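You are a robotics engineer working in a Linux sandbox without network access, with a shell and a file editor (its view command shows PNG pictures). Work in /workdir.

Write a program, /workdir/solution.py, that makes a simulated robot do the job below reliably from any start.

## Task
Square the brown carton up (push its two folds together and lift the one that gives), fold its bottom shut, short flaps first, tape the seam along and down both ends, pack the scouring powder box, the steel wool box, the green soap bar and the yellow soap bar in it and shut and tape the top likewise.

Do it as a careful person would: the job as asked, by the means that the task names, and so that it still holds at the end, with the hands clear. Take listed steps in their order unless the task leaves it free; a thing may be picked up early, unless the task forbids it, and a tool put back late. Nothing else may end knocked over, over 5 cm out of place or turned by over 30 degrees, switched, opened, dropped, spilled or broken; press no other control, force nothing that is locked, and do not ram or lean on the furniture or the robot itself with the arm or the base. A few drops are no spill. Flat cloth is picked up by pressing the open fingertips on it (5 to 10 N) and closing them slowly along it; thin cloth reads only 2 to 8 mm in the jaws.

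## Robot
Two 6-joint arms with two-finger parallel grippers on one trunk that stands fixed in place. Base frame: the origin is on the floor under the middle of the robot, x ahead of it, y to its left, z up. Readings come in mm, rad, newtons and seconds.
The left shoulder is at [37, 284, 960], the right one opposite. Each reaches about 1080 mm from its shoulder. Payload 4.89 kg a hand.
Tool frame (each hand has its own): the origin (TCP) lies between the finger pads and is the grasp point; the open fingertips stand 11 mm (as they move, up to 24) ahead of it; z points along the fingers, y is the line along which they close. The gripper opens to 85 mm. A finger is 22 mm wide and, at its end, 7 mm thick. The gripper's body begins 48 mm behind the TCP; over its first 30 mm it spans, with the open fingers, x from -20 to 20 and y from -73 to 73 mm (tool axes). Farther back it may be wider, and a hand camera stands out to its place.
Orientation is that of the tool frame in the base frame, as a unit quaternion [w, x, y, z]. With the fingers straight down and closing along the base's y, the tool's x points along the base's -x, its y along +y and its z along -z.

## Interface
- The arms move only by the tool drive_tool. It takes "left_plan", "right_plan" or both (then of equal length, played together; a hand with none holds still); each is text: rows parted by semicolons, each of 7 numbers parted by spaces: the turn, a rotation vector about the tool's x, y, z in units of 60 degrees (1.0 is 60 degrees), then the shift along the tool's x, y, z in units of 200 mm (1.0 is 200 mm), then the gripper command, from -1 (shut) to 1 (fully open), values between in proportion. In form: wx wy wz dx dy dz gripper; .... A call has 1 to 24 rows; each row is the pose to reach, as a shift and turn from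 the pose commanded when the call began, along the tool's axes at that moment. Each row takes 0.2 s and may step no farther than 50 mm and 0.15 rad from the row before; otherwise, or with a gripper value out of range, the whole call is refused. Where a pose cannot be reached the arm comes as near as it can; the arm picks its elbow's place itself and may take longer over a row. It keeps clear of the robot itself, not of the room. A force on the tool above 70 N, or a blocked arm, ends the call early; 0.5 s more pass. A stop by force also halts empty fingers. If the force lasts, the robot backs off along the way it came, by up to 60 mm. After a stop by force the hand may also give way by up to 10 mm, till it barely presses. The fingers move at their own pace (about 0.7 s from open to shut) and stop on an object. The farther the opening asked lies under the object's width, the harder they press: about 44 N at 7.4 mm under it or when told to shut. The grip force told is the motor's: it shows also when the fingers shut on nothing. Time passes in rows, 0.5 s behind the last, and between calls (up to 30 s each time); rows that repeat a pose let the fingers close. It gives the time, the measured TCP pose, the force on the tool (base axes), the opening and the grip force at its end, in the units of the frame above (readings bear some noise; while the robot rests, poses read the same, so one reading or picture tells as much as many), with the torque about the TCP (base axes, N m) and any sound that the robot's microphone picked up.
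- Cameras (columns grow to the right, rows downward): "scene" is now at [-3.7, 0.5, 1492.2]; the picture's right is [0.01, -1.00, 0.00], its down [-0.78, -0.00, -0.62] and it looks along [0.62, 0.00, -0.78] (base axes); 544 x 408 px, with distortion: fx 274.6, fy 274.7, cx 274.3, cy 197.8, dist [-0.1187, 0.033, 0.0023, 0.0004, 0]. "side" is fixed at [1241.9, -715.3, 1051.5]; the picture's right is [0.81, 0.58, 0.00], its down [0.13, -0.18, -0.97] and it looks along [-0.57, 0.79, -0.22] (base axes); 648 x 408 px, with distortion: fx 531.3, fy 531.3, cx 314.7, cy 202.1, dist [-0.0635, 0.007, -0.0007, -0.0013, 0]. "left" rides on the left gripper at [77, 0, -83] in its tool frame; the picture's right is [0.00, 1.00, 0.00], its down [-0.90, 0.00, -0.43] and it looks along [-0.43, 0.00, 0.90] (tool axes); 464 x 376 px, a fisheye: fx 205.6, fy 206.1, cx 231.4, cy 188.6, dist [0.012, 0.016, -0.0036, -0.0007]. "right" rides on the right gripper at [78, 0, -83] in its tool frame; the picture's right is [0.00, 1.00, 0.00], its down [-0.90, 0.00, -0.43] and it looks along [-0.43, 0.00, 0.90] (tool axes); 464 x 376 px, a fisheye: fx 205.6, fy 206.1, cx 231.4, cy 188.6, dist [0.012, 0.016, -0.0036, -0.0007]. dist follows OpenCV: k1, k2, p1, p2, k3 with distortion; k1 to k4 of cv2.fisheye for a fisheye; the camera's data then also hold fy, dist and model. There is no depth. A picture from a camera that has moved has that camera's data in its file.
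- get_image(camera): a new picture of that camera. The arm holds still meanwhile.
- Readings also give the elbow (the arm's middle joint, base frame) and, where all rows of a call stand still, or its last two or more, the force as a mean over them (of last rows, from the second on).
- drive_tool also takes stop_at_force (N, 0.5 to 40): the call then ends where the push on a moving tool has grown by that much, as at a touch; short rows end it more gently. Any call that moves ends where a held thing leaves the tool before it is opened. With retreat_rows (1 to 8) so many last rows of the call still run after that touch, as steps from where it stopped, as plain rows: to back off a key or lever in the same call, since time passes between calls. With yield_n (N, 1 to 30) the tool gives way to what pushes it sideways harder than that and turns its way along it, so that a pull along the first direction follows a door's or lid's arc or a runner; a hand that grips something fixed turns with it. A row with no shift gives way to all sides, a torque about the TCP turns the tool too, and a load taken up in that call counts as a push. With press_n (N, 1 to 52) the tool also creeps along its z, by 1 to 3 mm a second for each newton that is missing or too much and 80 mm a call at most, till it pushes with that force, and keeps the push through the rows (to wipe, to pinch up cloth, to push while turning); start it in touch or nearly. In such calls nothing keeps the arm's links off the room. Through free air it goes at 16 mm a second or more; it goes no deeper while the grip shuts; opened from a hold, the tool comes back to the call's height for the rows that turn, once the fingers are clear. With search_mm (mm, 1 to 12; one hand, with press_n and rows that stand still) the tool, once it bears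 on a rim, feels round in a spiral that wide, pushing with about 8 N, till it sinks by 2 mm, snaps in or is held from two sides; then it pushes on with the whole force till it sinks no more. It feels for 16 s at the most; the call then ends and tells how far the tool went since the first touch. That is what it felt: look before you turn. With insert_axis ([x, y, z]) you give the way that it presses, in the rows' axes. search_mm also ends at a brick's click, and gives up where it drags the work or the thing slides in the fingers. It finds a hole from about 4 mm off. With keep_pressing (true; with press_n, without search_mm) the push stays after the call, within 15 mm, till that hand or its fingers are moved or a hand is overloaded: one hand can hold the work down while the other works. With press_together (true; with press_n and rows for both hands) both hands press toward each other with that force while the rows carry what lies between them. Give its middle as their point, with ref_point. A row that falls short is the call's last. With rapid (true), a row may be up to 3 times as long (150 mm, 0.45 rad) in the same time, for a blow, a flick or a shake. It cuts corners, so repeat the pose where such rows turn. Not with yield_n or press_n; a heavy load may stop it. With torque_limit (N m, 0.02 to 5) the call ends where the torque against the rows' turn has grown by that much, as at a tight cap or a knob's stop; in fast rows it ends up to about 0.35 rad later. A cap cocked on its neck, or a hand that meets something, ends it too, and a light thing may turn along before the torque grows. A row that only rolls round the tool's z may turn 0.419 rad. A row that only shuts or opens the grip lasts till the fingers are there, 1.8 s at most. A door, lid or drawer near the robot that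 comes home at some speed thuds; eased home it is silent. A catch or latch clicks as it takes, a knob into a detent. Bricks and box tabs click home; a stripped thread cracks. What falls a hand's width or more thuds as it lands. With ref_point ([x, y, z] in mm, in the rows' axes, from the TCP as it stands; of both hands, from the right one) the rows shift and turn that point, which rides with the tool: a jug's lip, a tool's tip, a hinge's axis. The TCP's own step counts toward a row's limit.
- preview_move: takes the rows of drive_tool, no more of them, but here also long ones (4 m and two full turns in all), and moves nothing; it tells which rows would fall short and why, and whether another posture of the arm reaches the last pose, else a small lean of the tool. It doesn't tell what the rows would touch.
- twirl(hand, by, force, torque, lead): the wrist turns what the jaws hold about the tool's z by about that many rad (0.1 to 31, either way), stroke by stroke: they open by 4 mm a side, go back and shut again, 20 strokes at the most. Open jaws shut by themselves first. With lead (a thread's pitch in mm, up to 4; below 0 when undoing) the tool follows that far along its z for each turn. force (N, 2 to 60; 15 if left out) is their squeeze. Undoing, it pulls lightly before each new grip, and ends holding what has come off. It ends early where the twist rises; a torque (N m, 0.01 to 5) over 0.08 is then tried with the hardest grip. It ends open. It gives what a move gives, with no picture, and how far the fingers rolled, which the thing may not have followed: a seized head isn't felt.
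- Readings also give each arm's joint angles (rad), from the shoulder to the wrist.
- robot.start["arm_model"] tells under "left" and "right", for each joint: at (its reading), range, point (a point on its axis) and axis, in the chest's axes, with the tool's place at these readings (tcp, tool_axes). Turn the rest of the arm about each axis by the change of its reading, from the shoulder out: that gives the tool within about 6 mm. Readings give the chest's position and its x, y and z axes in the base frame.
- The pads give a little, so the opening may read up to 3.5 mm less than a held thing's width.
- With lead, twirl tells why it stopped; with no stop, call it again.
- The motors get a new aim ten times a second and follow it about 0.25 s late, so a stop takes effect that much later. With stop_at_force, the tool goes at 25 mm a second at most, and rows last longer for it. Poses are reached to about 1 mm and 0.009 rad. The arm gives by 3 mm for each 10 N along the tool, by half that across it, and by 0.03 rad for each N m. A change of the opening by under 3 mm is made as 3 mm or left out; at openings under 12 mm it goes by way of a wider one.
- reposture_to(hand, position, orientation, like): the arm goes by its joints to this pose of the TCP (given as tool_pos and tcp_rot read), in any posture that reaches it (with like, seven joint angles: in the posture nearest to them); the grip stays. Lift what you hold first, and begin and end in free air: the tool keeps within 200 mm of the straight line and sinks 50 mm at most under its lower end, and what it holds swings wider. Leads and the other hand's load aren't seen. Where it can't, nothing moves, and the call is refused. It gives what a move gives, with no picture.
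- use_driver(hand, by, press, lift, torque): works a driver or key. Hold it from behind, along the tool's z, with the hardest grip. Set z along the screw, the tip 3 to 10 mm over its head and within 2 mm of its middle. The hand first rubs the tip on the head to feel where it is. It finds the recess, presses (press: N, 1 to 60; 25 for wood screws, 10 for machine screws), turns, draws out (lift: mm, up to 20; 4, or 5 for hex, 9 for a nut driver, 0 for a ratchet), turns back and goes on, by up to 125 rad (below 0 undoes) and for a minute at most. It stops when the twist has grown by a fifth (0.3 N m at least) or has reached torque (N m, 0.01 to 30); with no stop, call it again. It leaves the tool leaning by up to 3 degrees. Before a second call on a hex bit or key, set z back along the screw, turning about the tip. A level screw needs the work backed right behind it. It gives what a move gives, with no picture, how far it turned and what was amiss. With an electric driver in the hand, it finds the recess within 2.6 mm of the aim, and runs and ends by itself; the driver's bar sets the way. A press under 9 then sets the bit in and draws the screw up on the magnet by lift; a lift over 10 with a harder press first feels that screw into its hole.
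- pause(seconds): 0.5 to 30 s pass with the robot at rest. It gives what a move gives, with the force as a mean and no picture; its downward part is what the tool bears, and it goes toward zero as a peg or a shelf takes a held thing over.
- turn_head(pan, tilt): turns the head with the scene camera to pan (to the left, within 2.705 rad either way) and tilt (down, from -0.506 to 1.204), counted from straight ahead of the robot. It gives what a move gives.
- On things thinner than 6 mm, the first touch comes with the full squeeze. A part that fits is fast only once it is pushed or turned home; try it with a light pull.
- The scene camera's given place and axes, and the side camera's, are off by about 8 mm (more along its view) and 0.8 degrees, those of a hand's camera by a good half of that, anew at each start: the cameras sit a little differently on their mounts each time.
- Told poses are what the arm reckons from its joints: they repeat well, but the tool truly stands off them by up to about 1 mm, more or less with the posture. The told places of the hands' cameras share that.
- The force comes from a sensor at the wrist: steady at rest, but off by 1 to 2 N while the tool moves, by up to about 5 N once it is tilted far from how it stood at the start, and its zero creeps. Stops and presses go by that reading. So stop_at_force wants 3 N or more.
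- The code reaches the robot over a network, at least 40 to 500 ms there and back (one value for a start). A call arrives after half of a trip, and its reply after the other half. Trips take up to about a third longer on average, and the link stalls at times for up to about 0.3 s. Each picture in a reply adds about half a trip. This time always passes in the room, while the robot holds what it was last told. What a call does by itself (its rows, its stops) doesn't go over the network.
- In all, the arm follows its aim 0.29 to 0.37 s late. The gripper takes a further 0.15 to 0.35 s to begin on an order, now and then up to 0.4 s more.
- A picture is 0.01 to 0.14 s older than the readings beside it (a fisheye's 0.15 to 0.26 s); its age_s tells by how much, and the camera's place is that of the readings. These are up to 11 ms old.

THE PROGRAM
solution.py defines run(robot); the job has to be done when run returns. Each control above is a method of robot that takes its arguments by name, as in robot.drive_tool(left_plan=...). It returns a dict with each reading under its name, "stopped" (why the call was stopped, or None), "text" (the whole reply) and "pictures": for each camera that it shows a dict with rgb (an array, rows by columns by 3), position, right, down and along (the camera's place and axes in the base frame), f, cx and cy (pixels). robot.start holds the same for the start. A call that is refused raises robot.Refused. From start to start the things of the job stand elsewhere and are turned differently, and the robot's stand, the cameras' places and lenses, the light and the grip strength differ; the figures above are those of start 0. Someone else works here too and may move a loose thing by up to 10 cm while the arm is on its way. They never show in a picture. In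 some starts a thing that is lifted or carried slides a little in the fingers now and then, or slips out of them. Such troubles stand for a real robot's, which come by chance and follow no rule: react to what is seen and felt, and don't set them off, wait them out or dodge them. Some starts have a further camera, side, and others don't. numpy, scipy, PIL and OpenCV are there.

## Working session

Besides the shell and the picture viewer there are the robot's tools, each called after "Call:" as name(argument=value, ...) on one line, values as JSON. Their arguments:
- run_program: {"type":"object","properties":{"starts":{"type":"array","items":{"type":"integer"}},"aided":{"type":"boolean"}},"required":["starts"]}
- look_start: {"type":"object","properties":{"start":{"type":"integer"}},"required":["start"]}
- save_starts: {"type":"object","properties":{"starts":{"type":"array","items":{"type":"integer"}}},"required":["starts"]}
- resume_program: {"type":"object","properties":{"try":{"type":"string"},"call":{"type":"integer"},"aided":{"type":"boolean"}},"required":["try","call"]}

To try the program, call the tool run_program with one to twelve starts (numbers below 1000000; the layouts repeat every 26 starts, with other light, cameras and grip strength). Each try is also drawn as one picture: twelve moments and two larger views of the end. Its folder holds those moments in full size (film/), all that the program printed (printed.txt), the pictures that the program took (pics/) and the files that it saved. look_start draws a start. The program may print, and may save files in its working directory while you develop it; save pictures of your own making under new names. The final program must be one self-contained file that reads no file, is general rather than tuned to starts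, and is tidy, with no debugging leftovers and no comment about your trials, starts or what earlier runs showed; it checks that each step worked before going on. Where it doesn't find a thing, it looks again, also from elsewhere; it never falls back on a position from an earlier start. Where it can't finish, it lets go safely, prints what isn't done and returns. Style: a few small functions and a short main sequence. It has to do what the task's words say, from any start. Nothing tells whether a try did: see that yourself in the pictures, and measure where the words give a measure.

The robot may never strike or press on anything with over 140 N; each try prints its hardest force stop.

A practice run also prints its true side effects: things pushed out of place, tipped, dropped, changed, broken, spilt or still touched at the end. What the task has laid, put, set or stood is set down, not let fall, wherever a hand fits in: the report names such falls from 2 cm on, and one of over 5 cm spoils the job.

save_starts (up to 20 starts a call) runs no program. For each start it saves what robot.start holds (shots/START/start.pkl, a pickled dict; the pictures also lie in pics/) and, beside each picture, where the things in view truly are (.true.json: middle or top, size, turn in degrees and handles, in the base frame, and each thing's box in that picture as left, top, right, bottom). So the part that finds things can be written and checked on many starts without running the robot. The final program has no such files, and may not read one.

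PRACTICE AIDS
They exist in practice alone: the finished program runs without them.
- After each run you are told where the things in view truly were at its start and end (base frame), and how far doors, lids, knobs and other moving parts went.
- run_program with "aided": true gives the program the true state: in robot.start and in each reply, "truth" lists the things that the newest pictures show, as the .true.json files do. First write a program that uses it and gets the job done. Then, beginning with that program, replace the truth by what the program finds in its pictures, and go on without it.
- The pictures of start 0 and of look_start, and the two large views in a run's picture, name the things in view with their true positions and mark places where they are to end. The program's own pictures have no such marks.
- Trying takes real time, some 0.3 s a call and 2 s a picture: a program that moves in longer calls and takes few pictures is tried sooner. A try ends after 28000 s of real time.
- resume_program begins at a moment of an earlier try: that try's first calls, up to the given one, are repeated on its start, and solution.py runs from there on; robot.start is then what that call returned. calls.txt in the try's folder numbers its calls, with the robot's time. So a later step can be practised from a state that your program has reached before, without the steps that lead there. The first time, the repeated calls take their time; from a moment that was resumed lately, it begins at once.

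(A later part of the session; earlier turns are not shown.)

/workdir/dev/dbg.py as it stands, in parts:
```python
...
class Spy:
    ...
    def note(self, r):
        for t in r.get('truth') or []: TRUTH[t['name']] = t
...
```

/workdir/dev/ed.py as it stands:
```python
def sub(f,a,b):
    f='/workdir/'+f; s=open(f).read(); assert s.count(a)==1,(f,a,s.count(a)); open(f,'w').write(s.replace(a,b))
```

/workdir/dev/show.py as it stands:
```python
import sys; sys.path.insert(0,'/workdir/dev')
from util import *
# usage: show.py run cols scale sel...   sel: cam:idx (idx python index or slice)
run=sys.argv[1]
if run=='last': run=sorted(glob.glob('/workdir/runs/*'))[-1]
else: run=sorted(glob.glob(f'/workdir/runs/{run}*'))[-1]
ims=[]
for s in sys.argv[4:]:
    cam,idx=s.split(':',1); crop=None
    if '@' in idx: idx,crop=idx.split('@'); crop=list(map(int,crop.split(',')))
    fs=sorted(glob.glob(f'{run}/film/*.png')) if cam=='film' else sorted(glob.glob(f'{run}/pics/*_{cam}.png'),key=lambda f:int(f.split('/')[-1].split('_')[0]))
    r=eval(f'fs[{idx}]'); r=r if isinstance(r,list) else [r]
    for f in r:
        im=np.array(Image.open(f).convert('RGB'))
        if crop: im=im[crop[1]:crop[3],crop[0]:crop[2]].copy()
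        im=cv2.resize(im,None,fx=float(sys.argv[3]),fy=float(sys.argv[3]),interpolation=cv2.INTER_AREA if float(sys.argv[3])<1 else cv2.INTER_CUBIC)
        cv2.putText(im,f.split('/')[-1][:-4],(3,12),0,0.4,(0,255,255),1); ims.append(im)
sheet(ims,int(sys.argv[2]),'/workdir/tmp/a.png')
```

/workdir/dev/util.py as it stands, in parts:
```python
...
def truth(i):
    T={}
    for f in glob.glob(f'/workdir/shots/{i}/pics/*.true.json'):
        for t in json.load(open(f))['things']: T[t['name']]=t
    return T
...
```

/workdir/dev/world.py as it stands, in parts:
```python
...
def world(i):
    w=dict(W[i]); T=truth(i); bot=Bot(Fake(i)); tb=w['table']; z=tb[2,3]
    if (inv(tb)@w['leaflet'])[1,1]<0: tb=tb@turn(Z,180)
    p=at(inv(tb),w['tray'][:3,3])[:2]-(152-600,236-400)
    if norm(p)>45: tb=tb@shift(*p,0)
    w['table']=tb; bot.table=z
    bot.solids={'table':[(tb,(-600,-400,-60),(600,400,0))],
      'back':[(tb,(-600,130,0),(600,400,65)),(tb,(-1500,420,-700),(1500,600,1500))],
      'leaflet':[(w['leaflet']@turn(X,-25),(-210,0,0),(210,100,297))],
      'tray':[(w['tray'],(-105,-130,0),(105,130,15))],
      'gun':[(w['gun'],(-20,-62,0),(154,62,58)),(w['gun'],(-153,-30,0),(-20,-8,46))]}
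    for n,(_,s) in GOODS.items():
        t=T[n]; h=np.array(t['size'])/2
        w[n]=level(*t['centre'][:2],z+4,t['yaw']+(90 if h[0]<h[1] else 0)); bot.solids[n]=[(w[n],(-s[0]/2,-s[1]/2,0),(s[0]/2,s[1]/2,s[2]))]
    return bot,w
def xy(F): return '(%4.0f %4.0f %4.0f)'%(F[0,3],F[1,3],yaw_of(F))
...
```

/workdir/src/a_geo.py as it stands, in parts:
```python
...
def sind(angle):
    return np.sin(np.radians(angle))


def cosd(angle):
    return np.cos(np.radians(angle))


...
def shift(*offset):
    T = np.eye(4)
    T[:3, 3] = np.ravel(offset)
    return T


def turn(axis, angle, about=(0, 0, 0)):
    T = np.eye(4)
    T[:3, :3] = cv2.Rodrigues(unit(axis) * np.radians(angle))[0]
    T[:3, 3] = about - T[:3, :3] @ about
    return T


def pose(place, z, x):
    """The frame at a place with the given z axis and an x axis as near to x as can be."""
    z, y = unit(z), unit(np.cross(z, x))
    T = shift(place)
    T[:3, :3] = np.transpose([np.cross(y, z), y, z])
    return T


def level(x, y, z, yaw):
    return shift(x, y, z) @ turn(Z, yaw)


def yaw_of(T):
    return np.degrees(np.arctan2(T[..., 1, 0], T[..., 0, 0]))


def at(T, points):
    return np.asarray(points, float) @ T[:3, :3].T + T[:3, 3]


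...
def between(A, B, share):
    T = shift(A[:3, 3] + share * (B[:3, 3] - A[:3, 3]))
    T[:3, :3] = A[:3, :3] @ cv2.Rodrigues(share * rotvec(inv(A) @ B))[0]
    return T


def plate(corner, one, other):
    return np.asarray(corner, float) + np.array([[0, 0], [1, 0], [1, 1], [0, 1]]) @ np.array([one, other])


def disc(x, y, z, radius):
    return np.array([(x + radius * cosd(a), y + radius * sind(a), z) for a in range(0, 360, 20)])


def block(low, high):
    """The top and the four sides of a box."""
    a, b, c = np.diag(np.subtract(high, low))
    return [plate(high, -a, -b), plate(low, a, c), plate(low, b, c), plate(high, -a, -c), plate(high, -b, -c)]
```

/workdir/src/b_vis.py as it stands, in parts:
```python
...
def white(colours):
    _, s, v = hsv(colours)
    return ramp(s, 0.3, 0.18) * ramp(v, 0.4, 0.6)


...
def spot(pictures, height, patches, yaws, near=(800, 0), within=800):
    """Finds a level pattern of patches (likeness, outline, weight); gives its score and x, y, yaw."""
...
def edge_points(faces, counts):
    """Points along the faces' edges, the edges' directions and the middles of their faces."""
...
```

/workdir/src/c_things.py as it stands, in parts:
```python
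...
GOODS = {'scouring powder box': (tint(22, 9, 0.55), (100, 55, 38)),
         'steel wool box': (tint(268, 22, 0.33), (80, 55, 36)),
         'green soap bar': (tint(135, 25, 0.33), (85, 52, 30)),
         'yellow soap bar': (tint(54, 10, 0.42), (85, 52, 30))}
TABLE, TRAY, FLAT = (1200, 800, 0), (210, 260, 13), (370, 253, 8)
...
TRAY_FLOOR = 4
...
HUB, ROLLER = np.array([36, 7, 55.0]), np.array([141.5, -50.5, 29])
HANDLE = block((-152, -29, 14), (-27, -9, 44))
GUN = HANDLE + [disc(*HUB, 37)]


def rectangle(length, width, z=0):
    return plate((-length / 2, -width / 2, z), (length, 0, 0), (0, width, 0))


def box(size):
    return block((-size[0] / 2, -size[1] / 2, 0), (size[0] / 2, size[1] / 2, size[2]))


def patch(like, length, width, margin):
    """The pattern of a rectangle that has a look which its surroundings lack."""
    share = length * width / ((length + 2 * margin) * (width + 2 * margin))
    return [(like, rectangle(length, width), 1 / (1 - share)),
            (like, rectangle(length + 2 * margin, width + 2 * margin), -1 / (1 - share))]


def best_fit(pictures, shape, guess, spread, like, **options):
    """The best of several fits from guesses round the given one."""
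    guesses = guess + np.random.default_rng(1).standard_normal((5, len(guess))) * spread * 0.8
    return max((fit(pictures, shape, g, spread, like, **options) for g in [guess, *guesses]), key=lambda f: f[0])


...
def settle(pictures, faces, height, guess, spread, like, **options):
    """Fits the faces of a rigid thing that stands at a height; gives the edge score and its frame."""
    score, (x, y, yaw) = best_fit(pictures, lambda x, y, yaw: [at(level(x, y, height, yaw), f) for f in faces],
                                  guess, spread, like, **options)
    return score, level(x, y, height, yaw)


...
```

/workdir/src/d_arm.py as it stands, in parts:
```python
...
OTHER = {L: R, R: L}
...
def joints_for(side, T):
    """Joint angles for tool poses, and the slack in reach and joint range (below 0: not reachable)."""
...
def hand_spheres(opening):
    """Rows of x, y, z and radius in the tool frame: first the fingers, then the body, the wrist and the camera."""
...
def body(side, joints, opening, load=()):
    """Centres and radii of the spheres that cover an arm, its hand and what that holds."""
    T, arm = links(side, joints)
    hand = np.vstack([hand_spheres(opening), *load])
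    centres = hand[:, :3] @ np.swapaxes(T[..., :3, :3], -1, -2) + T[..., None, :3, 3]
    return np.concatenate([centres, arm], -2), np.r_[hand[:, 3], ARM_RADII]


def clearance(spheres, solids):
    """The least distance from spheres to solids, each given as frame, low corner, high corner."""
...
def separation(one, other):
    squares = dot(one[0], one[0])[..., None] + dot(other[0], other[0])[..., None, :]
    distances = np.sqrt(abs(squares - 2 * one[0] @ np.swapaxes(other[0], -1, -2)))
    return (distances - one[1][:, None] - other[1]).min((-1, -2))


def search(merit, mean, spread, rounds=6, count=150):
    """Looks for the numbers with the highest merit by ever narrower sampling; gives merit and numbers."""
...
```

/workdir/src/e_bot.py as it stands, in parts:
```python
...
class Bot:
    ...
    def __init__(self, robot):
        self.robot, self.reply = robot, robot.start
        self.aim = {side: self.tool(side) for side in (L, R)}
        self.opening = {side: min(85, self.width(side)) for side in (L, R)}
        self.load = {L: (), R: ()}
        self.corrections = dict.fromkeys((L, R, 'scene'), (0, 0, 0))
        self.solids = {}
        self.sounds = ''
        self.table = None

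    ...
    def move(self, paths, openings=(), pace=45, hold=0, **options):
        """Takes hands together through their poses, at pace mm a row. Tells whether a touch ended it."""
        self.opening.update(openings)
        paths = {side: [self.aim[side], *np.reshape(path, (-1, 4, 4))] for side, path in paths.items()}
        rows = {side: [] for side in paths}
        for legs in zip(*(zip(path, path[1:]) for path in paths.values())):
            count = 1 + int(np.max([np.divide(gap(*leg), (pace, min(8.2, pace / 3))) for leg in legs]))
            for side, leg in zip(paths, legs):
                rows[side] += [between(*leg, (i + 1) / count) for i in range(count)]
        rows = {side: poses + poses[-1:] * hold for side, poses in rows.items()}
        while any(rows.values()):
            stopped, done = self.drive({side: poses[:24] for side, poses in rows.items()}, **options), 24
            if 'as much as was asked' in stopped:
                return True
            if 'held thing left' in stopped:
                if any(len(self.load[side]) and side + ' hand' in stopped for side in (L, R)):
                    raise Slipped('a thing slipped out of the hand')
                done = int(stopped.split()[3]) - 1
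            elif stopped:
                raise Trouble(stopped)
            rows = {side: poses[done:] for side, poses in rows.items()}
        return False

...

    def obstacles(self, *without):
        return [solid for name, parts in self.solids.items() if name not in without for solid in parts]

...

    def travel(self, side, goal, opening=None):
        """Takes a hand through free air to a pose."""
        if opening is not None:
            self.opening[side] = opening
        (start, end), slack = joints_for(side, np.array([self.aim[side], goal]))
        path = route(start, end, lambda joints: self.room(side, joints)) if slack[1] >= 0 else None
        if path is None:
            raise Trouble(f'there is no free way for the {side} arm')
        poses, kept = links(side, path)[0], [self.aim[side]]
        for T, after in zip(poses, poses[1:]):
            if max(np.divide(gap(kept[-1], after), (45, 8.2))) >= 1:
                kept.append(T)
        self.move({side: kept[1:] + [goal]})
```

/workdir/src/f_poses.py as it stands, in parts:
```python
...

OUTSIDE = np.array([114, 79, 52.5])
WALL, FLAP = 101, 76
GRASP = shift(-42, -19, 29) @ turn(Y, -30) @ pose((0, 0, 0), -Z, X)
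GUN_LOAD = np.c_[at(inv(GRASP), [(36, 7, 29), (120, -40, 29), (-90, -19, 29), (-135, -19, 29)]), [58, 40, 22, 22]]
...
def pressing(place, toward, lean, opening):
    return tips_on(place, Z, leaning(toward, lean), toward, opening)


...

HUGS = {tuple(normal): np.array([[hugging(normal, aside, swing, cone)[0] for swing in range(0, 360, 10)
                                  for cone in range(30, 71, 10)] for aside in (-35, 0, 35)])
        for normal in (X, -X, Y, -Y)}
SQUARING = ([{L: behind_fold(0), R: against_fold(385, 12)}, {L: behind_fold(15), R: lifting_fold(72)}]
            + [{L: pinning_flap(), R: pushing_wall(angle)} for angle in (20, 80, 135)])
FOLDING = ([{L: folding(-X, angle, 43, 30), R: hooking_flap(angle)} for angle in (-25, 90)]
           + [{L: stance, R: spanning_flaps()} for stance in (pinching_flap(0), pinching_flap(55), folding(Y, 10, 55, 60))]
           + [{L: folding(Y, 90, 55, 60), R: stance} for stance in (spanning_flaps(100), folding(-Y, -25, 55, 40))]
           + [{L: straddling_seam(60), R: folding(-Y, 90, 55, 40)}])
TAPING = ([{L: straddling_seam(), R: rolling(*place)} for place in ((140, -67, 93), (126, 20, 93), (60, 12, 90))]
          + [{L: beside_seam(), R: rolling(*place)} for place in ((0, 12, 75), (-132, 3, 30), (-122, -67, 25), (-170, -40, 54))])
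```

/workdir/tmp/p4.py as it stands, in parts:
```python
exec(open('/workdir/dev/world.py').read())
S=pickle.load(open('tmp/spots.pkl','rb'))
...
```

```bash
cd /workdir
python3 - <<'E'
exec(open('/workdir/dev/ed.py').read())
sub('src/d_arm.py',"hand = np.vstack([hand_spheres(opening), *load])","hand = np.vstack([hand_spheres(opening), *load])")
sub('src/e_bot.py',"self.load = {L: (), R: ()}","self.loads = {}")
sub('src/e_bot.py',"if any(len(self.load[side]) and side + ' hand' in stopped for side in (L, R)):","if any(side + ' hand' in stopped for side in self.loads):")
s=open('/workdir/src/e_bot.py').read()
a=s.index("    def obstacles("); b=s.index("    def travel(")
s=s[:a]+'''    def note(self, name, frame, boxes=None):
        """Keeps where a thing is, and the boxes that cover it."""
        self.solids[name] = [(frame, low, high) for low, high in boxes or COVERS[name]]
        return frame

    def frame(self, name):
        return self.solids[name][0][0]

    def obstacles(self, *without):
        return [solid for name, parts in self.solids.items() if name not in without for solid in parts]

    def joints(self, side):
        return joints_for(side, self.aim[side])[0]

    def spheres(self, side, joints=None):
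        return body(side, self.joints(side) if joints is None else joints, self.opening[side], self.loads.get(side, ()))

    def room(self, side, joints):
        """The clearance of an arm at these joint angles from all things and from the other arm."""
        spheres = self.spheres(side, joints)
        return np.minimum(clearance(spheres, self.obstacles()), separation(spheres, self.spheres(OTHER[side])))

'''+s[b:]
open('/workdir/src/e_bot.py','w').write(s)
sub('src/c_things.py','''GUN = HANDLE + [disc(*HUB, 37)]
''','''GUN = HANDLE + [disc(*HUB, 37)]

# The erected carton's frame lies amid its walls; x runs along its seams, z toward its top.
OUTSIDE = np.array([114, 79, 52.5])
TUBE, OPEN_BOX, SHUT_BOX = ((-OUTSIDE - bottom * Z, OUTSIDE + top * Z) for bottom, top in ((74, 74), (0, 74), (0, 0)))
LYING, UPSIDE_DOWN = turn(X, -90), turn(X, 180)

COVERS = {'table': [((-600, -400, -60), (600, 400, 0))],
          'back of the table': [((-600, 130, 0), (600, 400, 65)), ((-1500, 420, -700), (1500, 600, 1500))],
          'leaflet': [((-210, 0, 0), (210, 100, 297))],
          'tray': [((-105, -130, 0), (105, 130, 15))],
          'flat carton': [((0, -127, 0), (370, 127, 12))],
          'gun': [((-20, -62, 0), (154, 62, 58)), ((-153, -30, 0), (-20, -8, 46))],
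          **{name: [((-a / 2, -b / 2, 0), (a / 2, b / 2, c))] for name, (_, (a, b, c)) in GOODS.items()}}
''')
open('/workdir/src/c_things.py','a').write('''def find_good(name, pictures, height, near, within):
    colour, size = GOODS[name]

    def wrapper(colours):
        return np.maximum(colour(colours), white(colours))

    pattern = [(colour, rectangle(*size), 2), *patch(wrapper, *size[:2], 12)]
    _, guess = spot(pictures, height + TRAY_FLOOR + size[2], pattern, range(0, 180, 10), near, within)
    return settle(pictures, box(size), height + TRAY_FLOOR, guess, (8, 8, 8), colour, contrast=0.3, pitch=4)


def carton_faces(frame, extent, corner=90):
    """The walls with their open flaps, and the ends that are shut; corner is the angle at fold A."""
    along, across = 228 * X, 158 * np.array([cosd(corner), -sind(corner), 0])
    low, high = (plate(end[2] * Z - (along + across) / 2, along, across) for end in extent)
    walls = [np.array([low[i - 1], low[i], high[i], high[i - 1]]) for i in range(4)]
    return [at(frame, face) for face in walls + [end for end in (low, high) if abs(end[0, 2]) == OUTSIDE[2]]]


def rested(frame, extent, height, corner=90):
    """The frame of the carton, raised or lowered till its lowest point is at a height."""
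    return shift(0, 0, height - np.min(carton_faces(frame, extent, corner), (0, 1))[2]) @ frame


def find_carton(pictures, height, guess, extent, corner, doubt):
    """Fits the carton on the side that the guess rests on; doubt is how far place and corner may be off."""
    def frame(x, y, yaw, corner):
        return rested(shift(x, y, 0) @ turn(Z, yaw, guess[:3, 3]) @ guess, extent, height, corner)

    score, numbers = best_fit(pictures, lambda *numbers: carton_faces(frame(*numbers), extent, numbers[3]),
                              np.array([0, 0, 0, corner]), (doubt[0], doubt[0], doubt[0] / 3, doubt[1]),
                              BROWN, contrast=1)
    return score, frame(*numbers), numbers[3]


''')
sub('src/f_poses.py','''OUTSIDE = np.array([114, 79, 52.5])
WALL, FLAP = 101, 76
''','')
sub('src/f_poses.py','''for swing in range(0, 360, 10)
                                  for cone in range(30, 71, 10)] for aside in (-35, 0, 35)])''','''for swing in range(0, 360, 12)
                                  for cone in (35, 48, 60, 68)] for aside in (-35, 0, 35)])''')
sub('src/f_poses.py','''SQUARING = (''','''ROUND = [at(turn(Z, angle), X) for angle in range(0, 360, 15)]
FLAT_TOUCHES = np.array([pressing((220, 0, 13), toward, lean, 85)[0] for toward in (X, -X) for lean in (0, 15, 30)]), 85
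GUN_TOUCHES = np.array([pressing(HUB - 8 * X, toward, lean, 55)[0] for toward in ROUND for lean in (25, 40, 50)]
                       + [pressing((x, -19, 44), Y, lean, 55)[0] for x in (-80, -112) for lean in (40, 50)]), 55
SQUARING = (''')
E
cat > src/g_plan.py <<'E'
# ---------------------------------------------------------------- choosing places and holds


def levels(rows, z):
    """Level frames at a height for rows of x, y and yaw."""
    return np.array([level(x, y, z, yaw) for x, y, yaw in rows])


def least(margins):
    """A soft minimum, so that the second tightest margin counts too."""
    return -12 * np.logaddexp.reduce(np.array(margins) / -12)


def ease(bot, side, poses, opening, without=(), load=()):
    """The spare reach and room, in mm, for an array of tool poses. Only the fingers may come down to table and tray."""
    joints, margin = joints_for(side, poses)
    near = margin > -30
    centres, radii = body(side, joints[near], opening, load)
    margin[near] = least([margin[near], clearance((centres, radii), bot.obstacles('table', 'tray', *without)),
                          clearance((centres[:, 8:], radii[8:]), bot.solids['table'] + bot.solids['tray'])])
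    return margin


def ease_along(bot, side, poses, opening, without=()):
    """The same for ways of the tool; the first axis of poses runs along them."""
    jerk = abs(np.diff(joints_for(side, poses)[0], axis=0)).max((0, -1))
    return np.minimum(ease(bot, side, poses, opening, without).min(0), 200 * (1.4 - jerk))


def beat_margins(bot, frames, beats, without=()):
    margins = []
    for beat in beats:
        stances = [(side, frames @ T, opening, GUN_LOAD if opening == 0 else ()) for side, (T, opening) in beat.items()]
        margins += [ease(bot, side, poses, opening, without, load) for side, poses, opening, load in stances]
        margins.append(separation(*(body(side, joints_for(side, poses)[0], opening, load)
                                    for side, poses, opening, load in stances)) + 10)
    return margins


def stand_margins(bot, frames, faces, footing, without):
    """How far a thing's faces keep from other things, and how far its footing lies within the table."""
    def placed(frames, points):
        return points @ np.swapaxes(frames[:, :3, :3], 1, 2) + frames[:, None, :3, 3]

    edges = edge_points(faces, [6] * sum(map(len, faces)))[0]
    feet = placed(inv(bot.frame('table')) @ frames, footing)
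    return [clearance((placed(frames, edges), 0), bot.obstacles('table', *without)),
            (np.divide(TABLE, 2) - abs(feet))[..., :2].min((1, 2))]


def best_place(bot, margins, guess):
    """The level frame near a guess that leaves the widest margins."""
    row = np.array([*guess[:2, 3], yaw_of(guess)])
    _, best = search(lambda rows: least(margins(levels(rows, bot.table))) - norm((rows - row) * (1, 1, 3), axis=1) / 40,
                     row, (60, 60, 25), 8)
    return levels([best], bot.table)[0]


def squaring_place(bot):
    outline = [plate((0, -127, 4), 370 * X, 254 * Y), plate((-25, -30, 4), 432 * X, 60 * Y)]
    return best_place(bot, lambda frames: beat_margins(bot, frames, SQUARING, ['flat carton']) + stand_margins(
        bot, frames, outline, plate((0, -115, 0), 200 * X, 180 * Y), ['flat carton']), bot.frame('flat carton'))


def working_place(bot, rim):
    """Where the carton can be shut and taped, its rim being at a height."""
    return best_place(bot, lambda frames: beat_margins(bot, frames @ shift(rim * Z), FOLDING + TAPING, ['carton'])
                      + stand_margins(bot, frames, [rectangle(228, 158, 4)], rectangle(228, 158), ['carton']),
                      level(*bot.frame('carton')[:3, 3], -25))


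def slide_merits(bot, name, way, touches):
    return {side: ease_along(bot, side, np.array(way)[..., None, :, :] @ touches[0], touches[1], [name]) for side in (L, R)}


def gun_place(bot):
    """Where the right hand can take the gun up: where it lies, or else a place that it can be slid to."""
    def grasp_margins(frames):
        return [ease(bot, R, frames @ shift(up * Z) @ GRASP, 50, ['gun']) for up in (0, 40)]

    def margins(frames):
        slides = [np.minimum(ease(bot, side, frames[:, None] @ GUN_TOUCHES[0][first > 0], 55, ['gun']), first[first > 0])
                  for side in (L, R) for first in [ease(bot, side, start @ GUN_TOUCHES[0], 55, ['gun'])]]
        room, footing = stand_margins(bot, frames, block(*COVERS['gun'][0]) + HANDLE, rectangle(160, 60), ['gun'])
        return [*grasp_margins(frames), np.hstack(slides).max(1, initial=0), room - 25, footing]

    start = bot.frame('gun')
    return start if np.min(grasp_margins(start[None])) > 8 else best_place(bot, margins, start)


def carry_way(start, goal, extent, table, steps):
    return [rested(between(start, goal, share), extent, table + 10) for share in np.linspace(0, 1, steps)]


def hug_margins(bot, side, wall, frames, extent, judge):
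    """How well an arm takes each hug of a wall, with its hand's body clear of the carton."""
    hugs, hand = HUGS[tuple(wall)], hand_spheres(40)[8:]
    own = clearance((hand[:, :3] @ np.swapaxes(hugs[..., :3, :3], 2, 3) + hugs[..., None, :3, 3], hand[:, 3]),
                    [(np.eye(4), *extent)])
    return np.minimum(judge(bot, side, np.array(frames)[:, None, None] @ hugs, 40, ['carton']), own + 15)


def best_hug(bot, start, goal, extent):
    """The best way for both hands to carry the carton between them: its margin and each hand's wall and pose."""
    way, options = np.array(carry_way(start, goal, extent, bot.table, 5)), [(-1000, None)]
    passage = stand_margins(bot, way[1:-1], block(*extent), np.eye(3), ['carton'])[0].min()
    for normal in (X, -X, Y, -Y):
        if (abs(way[:, 2, :3] @ normal) < 0.3).all() and (way[:, 1, :3] @ normal > 0).all():
            walls = {L: normal, R: -normal}
            margins = {side: hug_margins(bot, side, wall, [start @ shift(25 * wall), *way, goal @ shift(25 * wall)],
                                         extent, ease_along) for side, wall in walls.items()}
            options += [(min(passage, *(margins[side][i].max() for side in walls)),
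                         {side: (wall, HUGS[tuple(wall)][i, margins[side][i].argmax()]) for side, wall in walls.items()})
                        for i in range(3)]
    return max(options, key=lambda option: option[0])


def likely_carries(bot, stops, extent):
    """For each pair of resting frames, the margin of the best hug that suits both."""
    table = np.full((len(stops),) * 2, -1000.0)
    for normal in (X, -X, Y, -Y):
        apt = np.flatnonzero((abs(stops[:, 2, :3] @ normal) < 0.3) & (stops[:, 1, :3] @ normal > 0.2))
        hands = [hug_margins(bot, side, wall, stops[apt] @ shift(15 * wall), extent, ease)
                 for side, wall in ((L, normal), (R, -normal))]
        for i, left, right in zip(apt, *hands):
            shared = np.minimum(np.minimum(left, hands[0]).max(2), np.minimum(right, hands[1]).max(2))
            table[i, apt] = np.maximum(table[i, apt], shared.max(1))
    return np.where(np.einsum('aij,bij->ab', stops[:, :3, :3], stops[:, :3, :3]) > 0.5, table, -1000)


def carry_plan(bot, start, goal, extent):
    """The frames in which to set the carton down on its way to the goal, that one included."""
    sides = [turn(X, angle) for angle in (0, 90, 180, 270)] + [turn(Y, angle) for angle in (90, 270)]
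    rows = np.random.default_rng(0).normal([*(start + goal)[:2, 3] / 2, 0], (50, 50, 360), (900, 3))
    stops = np.array([rested(T @ sides[i % 6], extent, bot.table) for i, T in enumerate(levels(rows, 0))])
    free = np.min(stand_margins(bot, stops, block(*extent), np.vstack(block(*SHUT_BOX)), ['carton']), 0) > 15
    stops = np.array([start, goal, goal @ turn(Z, 180), *stops[free]])
    margins, tried = likely_carries(bot, stops, extent), set()
    while True:
        widths, paths, plans = margins[0], [[0, i] for i in range(len(stops))], []
        for carries in range(1, 5):
            plans += [(min(widths[end], 20) - 5 * carries, paths[end]) for end in (1, 2)]
            onward = np.minimum(widths[:, None], margins)
            widths, paths = onward.max(0), [paths[a] + [b] for b, a in enumerate(onward.argmax(0))]
        path = max(plans)[1]
        untried = set(zip(path, path[1:])) - tried
        if not untried:
            return list(stops[path[1:]])
        for a, b in untried:
            margins[a, b] = min(margins[a, b], best_hug(bot, stops[a], stops[b], extent)[0])
        tried |= untried


E
python3 - <<'E'
s=open('/workdir/dev/world.py').read()
a=s.index("    bot.solids={"); b=s.index("    return bot,w")
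s=s[:a]+'''    for n,F in (('table',tb),('back of the table',tb),('leaflet',w['leaflet']@turn(X,-25)),('tray',w['tray']),('gun',w['gun']),('flat carton',w['flat'])): bot.note(n,F)
    g=GUNS.get(i) or ('red tape gun' in T and (*T['red tape gun']['centre'][:2],T['red tape gun']['yaw']))
    if g: bot.note('gun',level(g[0],g[1],z,yaw_of(w['gun'])+(g[2]-yaw_of(w['gun'])+45)%90-45))
    for n,(_,s) in GOODS.items():
        t=T[n]; bot.note(n,level(*t['centre'][:2],z+4,t['yaw']+90))
'''+s[b:]
s+='''GUNS={6:(1106,3,83),8:(1068,193,97),11:(1098,89,105),14:(1047,-74,79),15:(1090,196,112),21:(1100,-64,78),1:(1152,-357,38)}
def face(K): k=abs(K[2,:3]).argmax(); return 'uvw'[k]+'-+'[int(K[2,k]>0)]
def desc(K): return '%s(%.0f %.0f %.0f)'%(face(K),K[0,3],K[1,3],(np.degrees(np.arctan2(*K[1::-1,0 if abs(K[2,0])<.5 else 2]))+90)%180-90)
'''
open('/workdir/dev/world.py','w').write(s)
E
cat > tmp/p7.py <<'E'
exec(open('/workdir/dev/world.py').read())
def chain(bot,A,B,ext):
    t=time.time(); P=[A]+carry_plan(bot,A,B,ext)
    print('    %.0fs'%(time.time()-t),desc(A),' '.join('[%.0f] %s'%(best_hug(bot,a,b,ext)[0],desc(b)) for a,b in zip(P,P[1:]))); return bot.note('carton',P[-1],[ext])
def sl(bot,n,goal,T):
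    m=slide_merits(bot,n,[between(bot.frame(n),goal,s) for s in (0,.5,1)],T); return ' '.join('%s%d:%.0f'%(s[0],v.argmax(),v.max()) for s,v in m.items())
for i in map(int,sys.argv[1:]):
    bot,w=world(i); F=squaring_place(bot); print(i,xy(bot.frame('flat carton')),xy(F),sl(bot,'flat carton',F,FLAT_TOUCHES)); del bot.solids['flat carton']
    A=bot.note('carton',F@shift(110,0,79)@LYING,[TUBE])
    B=chain(bot,A,rested(working_place(bot,177)@UPSIDE_DOWN,TUBE,bot.table),TUBE)
    D=gun_place(bot); print('    gun',xy(bot.frame('gun')),xy(D),sl(bot,'gun',D,GUN_TOUCHES),ease(bot,R,D[None]@GRASP,50,['gun'])); bot.note('gun',D)
    C=chain(bot,B,rested(working_place(bot,103),OPEN_BOX,bot.table),OPEN_BOX)
    pickle.dump(bot.solids,open(f'tmp/solids{i}.pkl','wb'))
E
export OMP_NUM_THREADS=1 OPENBLAS_NUM_THREADS=1; (timeout 570 python3 tmp/p7.py 0 1 4 6 8 9 > tmp/o1.txt 2>&1 & timeout 570 python3 tmp/p7.py 11 14 15 18 21 25 > tmp/o2.txt 2>&1; wait); cat tmp/o1.txt tmp/o2.txt
```

```text
0 ( 620   40  -21) ( 594   38  -35) l4:65 r4:66
    8s v-(684 -25 -35) [38] w-(687 -51 90) [29] w-(696 -22 -24)
    gun (1032   25   63) ( 972  -76   61) l15:-27 r35:-22 [40.05]
    8s w-(696 -22 -24) [19] u+(681 -57 15) [17] w+(718 -48 -28)
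1 ( 704  -85  -42) ( 756  -69  -63) l5:-20 r4:66
    4s v-(807 -167 -63) [19] w-(789 -168 -53) [20] w-(774 -170 -15)
    gun (1152 -357   38) (1062 -357   25) l75:-249 r32:-26 [48.84]
    5s w-(774 -170 -15) [26] w-(829 -192 21) [45] u+(751 -195 10) [25] w+(786 -170 -13)
4 ( 645  -14  -30) ( 634  -42  -40) l5:37 r4:66
    8s v-(718 -113 -40) [24] w-(716 -138 90) [15] w-(721 -109 -24)
    gun (1110  -70   90) ( 982 -171   65) l14:-54 r29:-57 [37.9]
    12s w-(721 -109 -24) [35] w-(698 -80 52) [43] u-(712 -149 23) [17] w+(726 -137 -30)
6 ( 600  -22   -1) ( 662   14  -44) l4:43 r4:66
    7s v-(741 -62 -44) [24] w-(734 -46 84) [19] w-(738 -60 -25)
    gun (1106    3   83) ( 987 -120   60) l17:-25 r32:-68 [35.2]
    6s w-(738 -60 -25) [32] w-(716 -23 52) [37] u-(684 -74 28) [23] w+(743 -73 -30)
8 ( 600  114   -8) ( 641  191  -53) l4:66 r4:56
    8s v-(708 103 -53) [38] w-(694 75 90) [42] w-(687 100 -33)
    gun (1068  193   97) ( 952   56   54) l16:12 r75:-88 [30.43]
    8s w-(687 100 -33) [24] u+(618 49 17) [22] w+(698 72 -21)
9 ( 892  -92 -119) ( 800  -85 -103) l5:-60 r4:66
    7s v-(776 -192 77) [48] w-(753 -199 -81) [36] w-(778 -216 -47) [38] w-(764 -170 -14)
    gun ( 880 -538   18) ( 880 -538   18) l75:-161 r33:97 [62.89]
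    4s w-(764 -170 -14) [26] u+(743 -194 15) [25] w+(775 -175 -11)
11 ( 609   64    2) ( 688  131  -56) l4:66 r4:58
    7s v-(748 40 -56) [38] w-(719 19 -81) [35] w-(724 33 -33)
    gun (1098   89  105) ( 973  -28   57) l14:3 r75:-75 [35.5]
    11s w-(724 33 -33) [43] w-(751 34 -0) [46] u+(655 -16 17) [23] w+(734 9 -29)
14 ( 576  -88   28) ( 603  -33  -36) l4:55 r4:66
    11s v-(692 -98 -36) [29] w-(690 -123 90) [23] w-(695 -93 -25)
    gun (1047  -74   79) ( 975 -145   66) l17:-5 r35:-8 [39.42]
    12s w-(695 -93 -25) [41] w-(671 -53 52) [39] u-(639 -105 28) [23] w+(697 -100 -27)
15 ( 599  154  -15) ( 652  205  -54) l4:66 r4:50
    6s v-(716 116 -54) [18] w-(691 113 -33)
    gun (1090  196  112) ( 944   77   56) l13:27 r20:-114 [25.65]
    6s w-(691 113 -33) [22] u-(722 129 -8) [22] w+(701 107 -28)
18 ( 899  -65 -116) ( 828  -42 -101) l5:-55 r4:66
    4s v-(807 -150 79) [35] w-(783 -150 -74) [21] w-(783 -157 -14)
    gun ( 884 -501    9) ( 884 -501    9) l75:-126 r33:97 [59.91]
    4s w-(783 -157 -14) [49] u-(770 -257 15) [23] w+(792 -154 -14)
21 ( 603 -147   14) ( 613  -44  -38) l5:38 r4:66
    10s v-(700 -111 -38) [29] w-(701 -135 90) [23] w-(708 -105 -25)
    gun (1100  -64   78) ( 987 -166   63) l17:-47 r32:-38 [38.43]
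    9s w-(708 -105 -25) [39] w-(691 -72 52) [38] u-(697 -107 19) [23] w+(724 -126 -27)
25 ( 837  -68  -84) ( 800  -91  -87) l5:-58 r4:66
    4s v-(805 -201 -87) [43] w-(778 -201 -81) [38] w-(816 -209 37) [46] w-(787 -165 -14)
    gun ( 942 -551    7) ( 942 -551    7) l75:-202 r33:94 [59.58]
    3s w-(787 -165 -14) [60] u+(747 -200 16) [23] w+(796 -162 -13)
```

```bash
cd /workdir && cat > tmp/p8.py <<'E'
exec(open('/workdir/dev/world.py').read())
RO=[at(turn(Z,a),X) for a in range(0,360,10)]; LE=(25,32,40,47,55)
roll=np.array([pressing(HUB+40*t,t,l,40)[0] for t in RO for l in LE])
hand=np.array([pressing((-140,-19,44),t,l,0)[0] for t in RO for l in LE])
for i in (0,1,2,4,5,6,7,8,11,12,13,14,15,17,21,23,3,16,22,24):
    bot,w=world(i); del bot.solids['flat carton']; G=bot.frame('gun'); T=truth(i)
    if 'carton leaflet' in T: t=T['carton leaflet']; bot.note('leaflet',level(*t['centre'][:2],bot.table,t['yaw'])@shift(0,-96,0)@turn(X,-25))
    out=''
    for nm,P,o in (('roll',roll,40),('handle',hand,0)):
        for s in (L,R):
            m=ease(bot,s,G@P,o,['gun']); k=m.argmax(); out+=' %s %s %4.0f (az%3d l%d sl%4.0f)'%(nm[0],s[0],m[k],k//5*10,LE[k%5],joints_for(s,G@P[k])[1])
    print('%2d'%i,'T' if i in GUNS or 'red tape gun' in T else '?','T' if 'carton leaflet' in T else '?',xy(G),out)
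E
python3 tmp/p8.py; python3 dev/show.py 035 3 1.2 left:0 left:-1 right:-1
```

```text
 0 ? ? (1032   25   63)  r l   43 (az120 l40 sl  47) r r   29 (az150 l47 sl  31) h l   19 (az 90 l47 sl  21) h r   68 (az140 l32 sl  76)
 1 T ? (1152 -357   38)  r l -211 (az110 l55 sl-211) r r   12 (az150 l55 sl  15) h l -231 (az100 l55 sl-231) h r   56 (az140 l40 sl  80)
 2 ? T (1078   39   86)  r l   28 (az100 l47 sl  31) r r    5 (az120 l55 sl   7) h l  -57 (az 60 l55 sl -57) h r   13 (az110 l55 sl  20)
 4 ? T (1110  -70   90)  r l  -25 (az 80 l47 sl -20) r r   18 (az110 l55 sl  22) h l -145 (az 60 l55 sl-145) h r    4 (az100 l55 sl   7)
 5 ? T (1021   27   84)  r l   47 (az110 l40 sl  52) r r   44 (az130 l47 sl  53) h l   -7 (az 70 l55 sl  -5) h r   52 (az120 l40 sl  63)
 6 T T (1106    3   83)  r l   12 (az 90 l55 sl  16) r r   -5 (az120 l55 sl  -5) h l  -91 (az 70 l55 sl -91) h r    7 (az110 l55 sl  11)
 7 ? T (1020    6   89)  r l   49 (az100 l40 sl  55) r r   50 (az120 l40 sl  54) h l  -26 (az 60 l55 sl -25) h r   49 (az110 l40 sl  57)
 8 T T (1068  193   97)  r l   58 (az100 l40 sl  70) r r  -54 (az120 l55 sl -54) h l  -10 (az 60 l55 sl -10) h r  -52 (az110 l55 sl -52)
11 T T (1098   89  105)  r l   37 (az 80 l47 sl  43) r r  -23 (az100 l55 sl -23) h l  -90 (az 50 l55 sl -90) h r  -61 (az100 l55 sl -61)
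12 ? T (1066  208   98)  r l   59 (az100 l40 sl  76) r r  -60 (az120 l55 sl -60) h l   -5 (az 60 l55 sl  -3) h r  -57 (az110 l55 sl -57)
13 ? T (1032   91   91)  r l   56 (az100 l40 sl  77) r r   21 (az120 l55 sl  27) h l   -5 (az 60 l55 sl  -3) h r   24 (az110 l47 sl  27)
14 T T (1047  -74   79)  r l   27 (az 90 l47 sl  30) r r   50 (az120 l40 sl  54) h l  -71 (az 70 l55 sl -71) h r   55 (az120 l40 sl  74)
15 T T (1090  196  112)  r l   57 (az 80 l40 sl  66) r r  -64 (az100 l55 sl -64) h l  -57 (az 50 l55 sl -57) h r -110 (az 90 l55 sl-110)
17 ? T (1051  109   98)  r l   56 (az 90 l40 sl  75) r r    5 (az110 l55 sl   6) h l  -26 (az 60 l55 sl -26) h r   -7 (az100 l55 sl  -6)
21 T T (1100  -64   78)  r l  -14 (az 90 l55 sl  -5) r r   17 (az120 l55 sl  21) h l -109 (az 70 l55 sl-109) h r   30 (az120 l47 sl  35)
23 ? T (1027   77  113)  r l   70 (az 70 l32 sl  80) r r   38 (az100 l47 sl  43) h l  -43 (az 40 l55 sl -43) h r  -10 (az 90 l55 sl -10)
 3 ? ? (1038 -419   47)  r l -150 (az 90 l55 sl-150) r r   80 (az140 l32 sl  93) h l -216 (az 80 l55 sl-216) h r   90 (az130 l25 sl 126)
16 ? ? (1042 -329   42)  r l -102 (az100 l55 sl-102) r r   74 (az150 l32 sl  80) h l -143 (az 90 l55 sl-143) h r   92 (az170 l25 sl 121)
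22 ? ? (1006 -363   28)  r l -101 (az110 l55 sl-101) r r   85 (az160 l25 sl  90) h l -104 (az100 l55 sl-104) h r   92 (az200 l25 sl 160)
24 ? ? (1054 -322   47)  r l -104 (az100 l55 sl-104) r r   67 (az140 l32 sl  70) h l -158 (az 90 l55 sl-158) h r   89 (az130 l25 sl 116)
```

View /workdir/tmp/a.png

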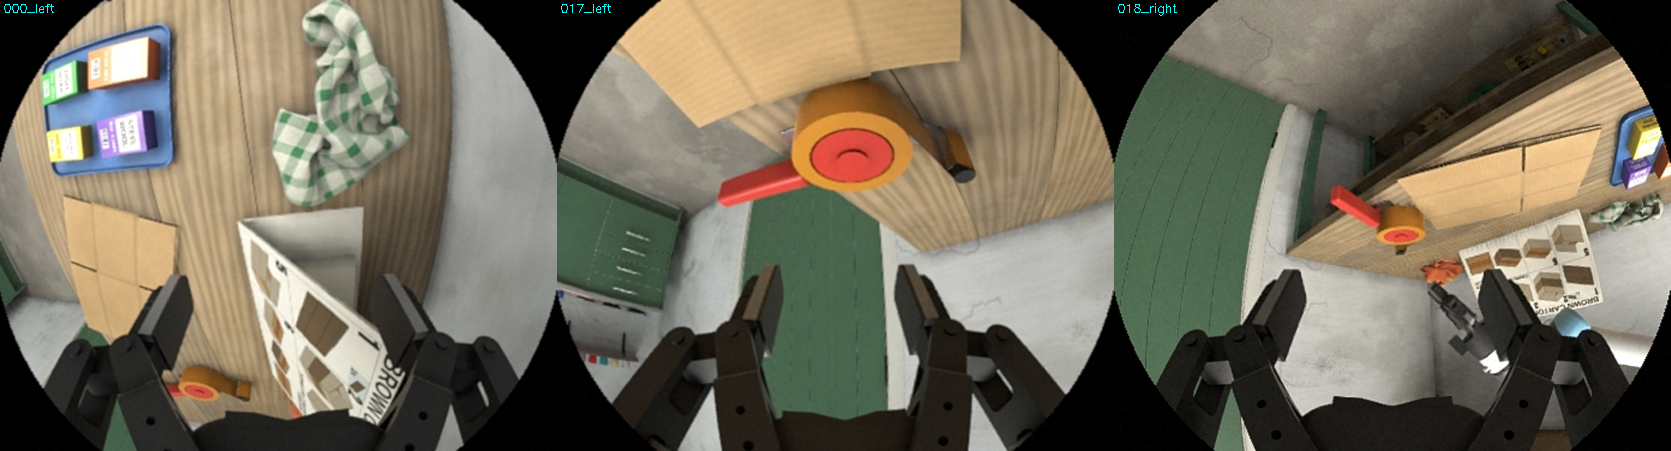

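```bash
cd /workdir && python3 - <<'E'
exec(open('/workdir/dev/ed.py').read())
s=open('src/f_poses.py').read()
a=s.index("ROUND = "); b=s.index("SQUARING = (")
s=s[:a]+'''FLAT_TOUCHES = [pressing((220, 0, 13), toward, lean, 85) for toward in (X, -X) for lean in (0, 15, 30)]
GUN_TOUCHES = [pressing(HUB + out * toward, toward, lean, opening) for out, opening in ((10, 55), (25, 44), (36, 30))
               for toward in (at(turn(Z, angle), X) for angle in range(40, 200, 10)) for lean in (30, 40, 48, 55)]
'''+s[b:]
open('src/f_poses.py','w').write(s)
s=open('src/g_plan.py').read()
a=s.index("def slide_merits"); b=s.index("def carry_way")
s=s[:a]+'''def best_touch(bot, name, way, touches):
    """The hand and the stance with which a thing can be slid along a way; a wide stance steers it best."""
    poses, openings = map(np.array, zip(*touches))
    margins = np.array([ease_along(bot, side, np.array(way)[:, None] @ poses, 60, [name]) for side in (L, R)])
    side, touch = divmod(np.argmax(np.minimum(margins, 12) + margins / 50 + openings / 5), len(touches))
    return (L, R)[side], touches[touch]


def gun_place(bot):
    """Where the right hand can take the gun up: where it lies, or else a place that it can be slid to."""
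    def grasp_margins(frames):
        return [ease(bot, R, frames @ shift(up * Z) @ GRASP, 50, ['gun']) for up in (0, 40)]

    def margins(frames):
        room, footing = stand_margins(bot, frames, block(*COVERS['gun'][0]) + HANDLE, rectangle(160, 60), ['gun'])
        return [*grasp_margins(frames), ease(bot, side, frames @ touch, opening, ['gun']), room - 25, footing]

    start = bot.frame('gun')
    side, (touch, opening) = best_touch(bot, 'gun', [start, start], GUN_TOUCHES)
    return start if np.min(grasp_margins(start[None])) > 8 else best_place(bot, margins, start)


'''+s[b:]
open('src/g_plan.py','w').write(s)
E
cat > tmp/p8.py <<'E'
exec(open('/workdir/dev/world.py').read())
for i in (0,1,2,4,5,6,7,8,11,12,13,14,15,17,21,23,3,16,22,24):
    bot,w=world(i); T=truth(i)
    if 'carton leaflet' in T: t=T['carton leaflet']; bot.note('leaflet',level(*t['centre'][:2],bot.table,t['yaw'])@shift(0,-96,0)@turn(X,-25))
    bot.note('carton',bot.solids.pop('flat carton')[0][0]@shift(110,0,79)@LYING,[TUBE]); G=bot.frame('gun')
    B=bot.note('carton',rested(working_place(bot,177)@UPSIDE_DOWN,TUBE,bot.table),[TUBE]); D=gun_place(bot); way=[between(G,D,s) for s in (0,.5,1)]
    s,(P,o)=best_touch(bot,'gun',way,GUN_TOUCHES)
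    print(i,desc(B),xy(G),xy(D),s,o,ease(bot,s,np.array(way)@P,o,['gun']).round(),'up',ease(bot,s,shift(20*Z)@np.array(way)@P,o,['gun']).round(),'grasp',ease(bot,R,D[None]@GRASP,50,['gun']).round(),np.round(stand_margins(bot, D[None], block(*COVERS['gun'][0]) + HANDLE, rectangle(160, 60), ['gun'])).ravel())
E
python3 tmp/p8.py
```

```text
0 w-(714 -4 -28) (1032   25   63) (1011  -27   50) left 55 [ 7. 12.  8.] up [14. 14.  8.] grasp [8.] [100. 108.]
1 w-(773 -169 -15) (1152 -357   38) (1020 -378   40) right 30 [ 8. 31. 32.] up [11. 46. 49.] grasp [58.] [123.  64.]
2 w-(719 13 -32) (1078   39   86) ( 985  -67   47) left 44 [ 8.  5. 13.] up [14. 13. 14.] grasp [40.] [89. 65.]
4 w-(733 -70 -25) (1110  -70   90) ( 972 -189   74) right 30 [-10.  22.  20.] up [-8. 27. 24.] grasp [35.] [75. 28.]
5 w-(700 19 -30) (1021   27   84) ( 960  -76   62) right 30 [13. 28. 31.] up [16. 38. 44.] grasp [52.] [95. 52.]
6 w-(734 -38 -27) (1106    3   83) (1001 -109   51) left 30 [ 7. 16. 21.] up [11. 22. 23.] grasp [36.] [91. 51.]
7 w-(702 -50 -25) (1020    6   89) ( 978  -63   66) left 55 [16. 19. 13.] up [18. 18. 12.] grasp [18.] [80. 88.]
8 w-(687 99 -33) (1068  193   97) ( 971   53   46) left 55 [28. 39. 22.] up [31. 39. 23.] grasp [23.] [89. 32.]
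11 w-(722 40 -34) (1098   89  105) ( 972  -25   58) left 55 [11. 14. 25.] up [13. 21. 25.] grasp [36.] [68. 36.]
12 w-(683 110 -33) (1066  208   98) ( 980   62   41) left 55 [26. 28. 29.] up [26. 29. 29.] grasp [19.] [104.  30.]
13 w-(698 34 -30) (1032   91   91) ( 979   -3   54) left 55 [26. 24. 16.] up [25. 24. 16.] grasp [23.] [86. 61.]
14 w-(683 -36 -26) (1047  -74   79) ( 947 -142   72) right 55 [17. 23. 29.] up [22. 29. 44.] grasp [54.] [98. 55.]
15 w-(691 113 -33) (1090  196  112) ( 947   74   55) left 55 [26. 24. 28.] up [26. 30. 29.] grasp [27.] [60. 18.]
17 w-(703 45 -33) (1051  109   98) ( 970    2   55) left 55 [23. 28. 20.] up [28. 30. 20.] grasp [28.] [72. 64.]
21 w-(713 -110 -24) (1100  -64   78) ( 975 -182   73) right 30 [ -9. -11.  23.] up [ -7. -11.  28.] grasp [35.] [87. 34.]
23 w-(692 -11 -26) (1027   77  113) ( 949  -49   70) left 55 [39. 47. 29.] up [45. 47. 29.] grasp [36.] [71. 43.]
3 w-(749 -167 -16) (1038 -419   47) (1038 -419   47) right 55 [62. 62. 62.] up [72. 72. 72.] grasp [31.] [ 83. 164.]
16 w-(724 -140 -23) (1042 -329   42) (1042 -329   42) right 55 [50. 50. 50.] up [53. 53. 53.] grasp [43.] [ 52. 155.]
22 w-(736 -143 -19) (1006 -363   28) (1006 -363   28) right 55 [64. 64. 64.] up [79. 79. 79.] grasp [63.] [ 49. 166.]
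24 w-(752 -166 -16) (1054 -322   47) (1054 -322   47) right 55 [41. 41. 41.] up [49. 49. 49.] grasp [22.] [ 60. 165.]
```

```bash
cd /workdir && python3 - <<'E'
exec(open('/workdir/dev/ed.py').read())
sub('src/g_plan.py',"""    return best_place(bot, lambda frames: beat_margins(bot, frames @ shift(rim * Z), FOLDING + TAPING, ['carton'])
                      + stand_margins(bot, frames, [rectangle(228, 158, 4)], rectangle(228, 158), ['carton']),
                      level(*bot.frame('carton')[:3, 3], -25))""","""    def margins(frames):
        return (beat_margins(bot, frames @ shift(rim * Z), FOLDING + TAPING, ['carton', 'gun'])
                + stand_margins(bot, frames, [rectangle(228, 158, 4)], rectangle(228, 158), ['carton']))

    return best_place(bot, margins, level(*bot.frame('carton')[:3, 3], -25))""")
sub('src/g_plan.py',"""    outline = [plate((0, -127, 4), 370 * X, 254 * Y), plate((-25, -30, 4), 432 * X, 60 * Y)]
    return best_place(bot, lambda frames: beat_margins(bot, frames, SQUARING, ['flat carton']) + stand_margins(
        bot, frames, outline, plate((0, -115, 0), 200 * X, 180 * Y), ['flat carton']), bot.frame('flat carton'))""","""    def margins(frames):
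        outline = [plate((0, -127, 4), 370 * X, 254 * Y), plate((-25, -30, 4), 432 * X, 60 * Y)]
        return (beat_margins(bot, frames, SQUARING, ['flat carton'])
                + stand_margins(bot, frames, outline, plate((0, -115, 0), 200 * X, 180 * Y), ['flat carton']))

    return best_place(bot, margins, bot.frame('flat carton'))""")
E
cat > tmp/p8.py <<'E'
exec(open('/workdir/dev/world.py').read())
for i in (0,1,2,4,6,11,15,21):
    bot,w=world(i); T=truth(i)
    if 'carton leaflet' in T: t=T['carton leaflet']; bot.note('leaflet',level(*t['centre'][:2],bot.table,t['yaw'])@shift(0,-96,0)@turn(X,-25))
    F=squaring_place(bot); del bot.solids['flat carton']
    bot.note('carton',F@shift(110,0,79)@LYING,[TUBE]); G=bot.frame('gun')
    D=gun_place(bot); way=[between(G,D,s) for s in (0,.5,1)]
    def rep():
        s,(P,o)=best_touch(bot,'gun',way,GUN_TOUCHES)
        print(i,desc(bot.frame('carton')),xy(G),xy(D),s,o,ease(bot,s,np.array(way)@P,o,['gun']).round(),'up',ease(bot,s,shift(20*Z)@np.array(way)@P,o,['gun']).round(),'grasp',ease(bot,R,D[None]@GRASP,50,['gun']).round(),np.round(stand_margins(bot, D[None], block(*COVERS['gun'][0]) + HANDLE, rectangle(160, 60), ['gun'])).ravel())
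    rep(); bot.note('gun',D)
    bot.note('carton',rested(working_place(bot,103),SHUT_BOX,bot.table),[SHUT_BOX]); rep()
E
python3 tmp/p8.py
```

```text
0 v-(684 -25 -35) (1032   25   63) ( 985  -34   53) left 44 [17. 24. 22.] up [19. 28. 22.] grasp [27.] [78. 98.]
0 w+(719 -46 -28) (1032   25   63) ( 985  -34   53) left 55 [22. 34. 32.] up [26. 37. 33.] grasp [33.] [69. 98.]
1 v-(807 -167 -63) (1152 -357   38) (1010 -392   49) right 30 [ 8. 22. 31.] up [11. 26. 45.] grasp [53.] [88. 50.]
1 w+(788 -170 -13) (1152 -357   38) (1010 -392   49) right 30 [ 9. 33. 32.] up [13. 52. 49.] grasp [53.] [114.  50.]
2 v-(718 -49 -39) (1078   39   86) (1002  -63   53) left 44 [ 8. 10. 16.] up [14. 17. 18.] grasp [20.] [58. 66.]
2 w+(742 -60 -23) (1078   39   86) (1002  -63   53) left 55 [10. 17. 19.] up [14. 23. 26.] grasp [30.] [64. 66.]
4 v-(718 -114 -40) (1110  -70   90) ( 963 -207   80) right 30 [-10. -14.   4.] up [ -8. -13.   5.] grasp [31.] [34. 11.]
4 w+(730 -135 -29) (1110  -70   90) ( 963 -207   80) right 44 [-13.   4.  -6.] up [-10.  24.  -6.] grasp [31.] [48. 11.]
6 v-(741 -62 -44) (1106    3   83) (1016 -103   50) left 44 [-3. -3. -1.] up [-2.  2.  0.] grasp [23.] [52. 59.]
6 w+(758 -62 -25) (1106    3   83) (1016 -103   50) left 30 [ 7. 11. 12.] up [11. 16. 16.] grasp [33.] [72. 59.]
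11 v-(748 38 -57) (1098   89  105) ( 998  -30   58) left 30 [12. 19.  1.] up [15. 23.  1.] grasp [18.] [30. 31.]
11 w+(747 14 -28) (1098   89  105) ( 998  -30   58) left 55 [20. 13. 14.] up [24. 21. 22.] grasp [18.] [66. 31.]
15 v-(715 116 -54) (1090  196  112) ( 973   86   48) left 55 [20. 29. 16.] up [23. 33. 14.] grasp [12.] [33. 32.]
15 w+(708 108 -29) (1090  196  112) ( 973   86   48) left 55 [32. 34. 26.] up [36. 43. 35.] grasp [17.] [68. 32.]
21 v-(699 -111 -38) (1100  -64   78) ( 960 -198   81) right 30 [-6.  6. 14.] up [-4.  7. 17.] grasp [31.] [50. 18.]
21 w+(727 -129 -26) (1100  -64   78) ( 960 -198   81) right 30 [-4.  9.  8.] up [ 3. 29. 13.] grasp [31.] [47. 18.]
```

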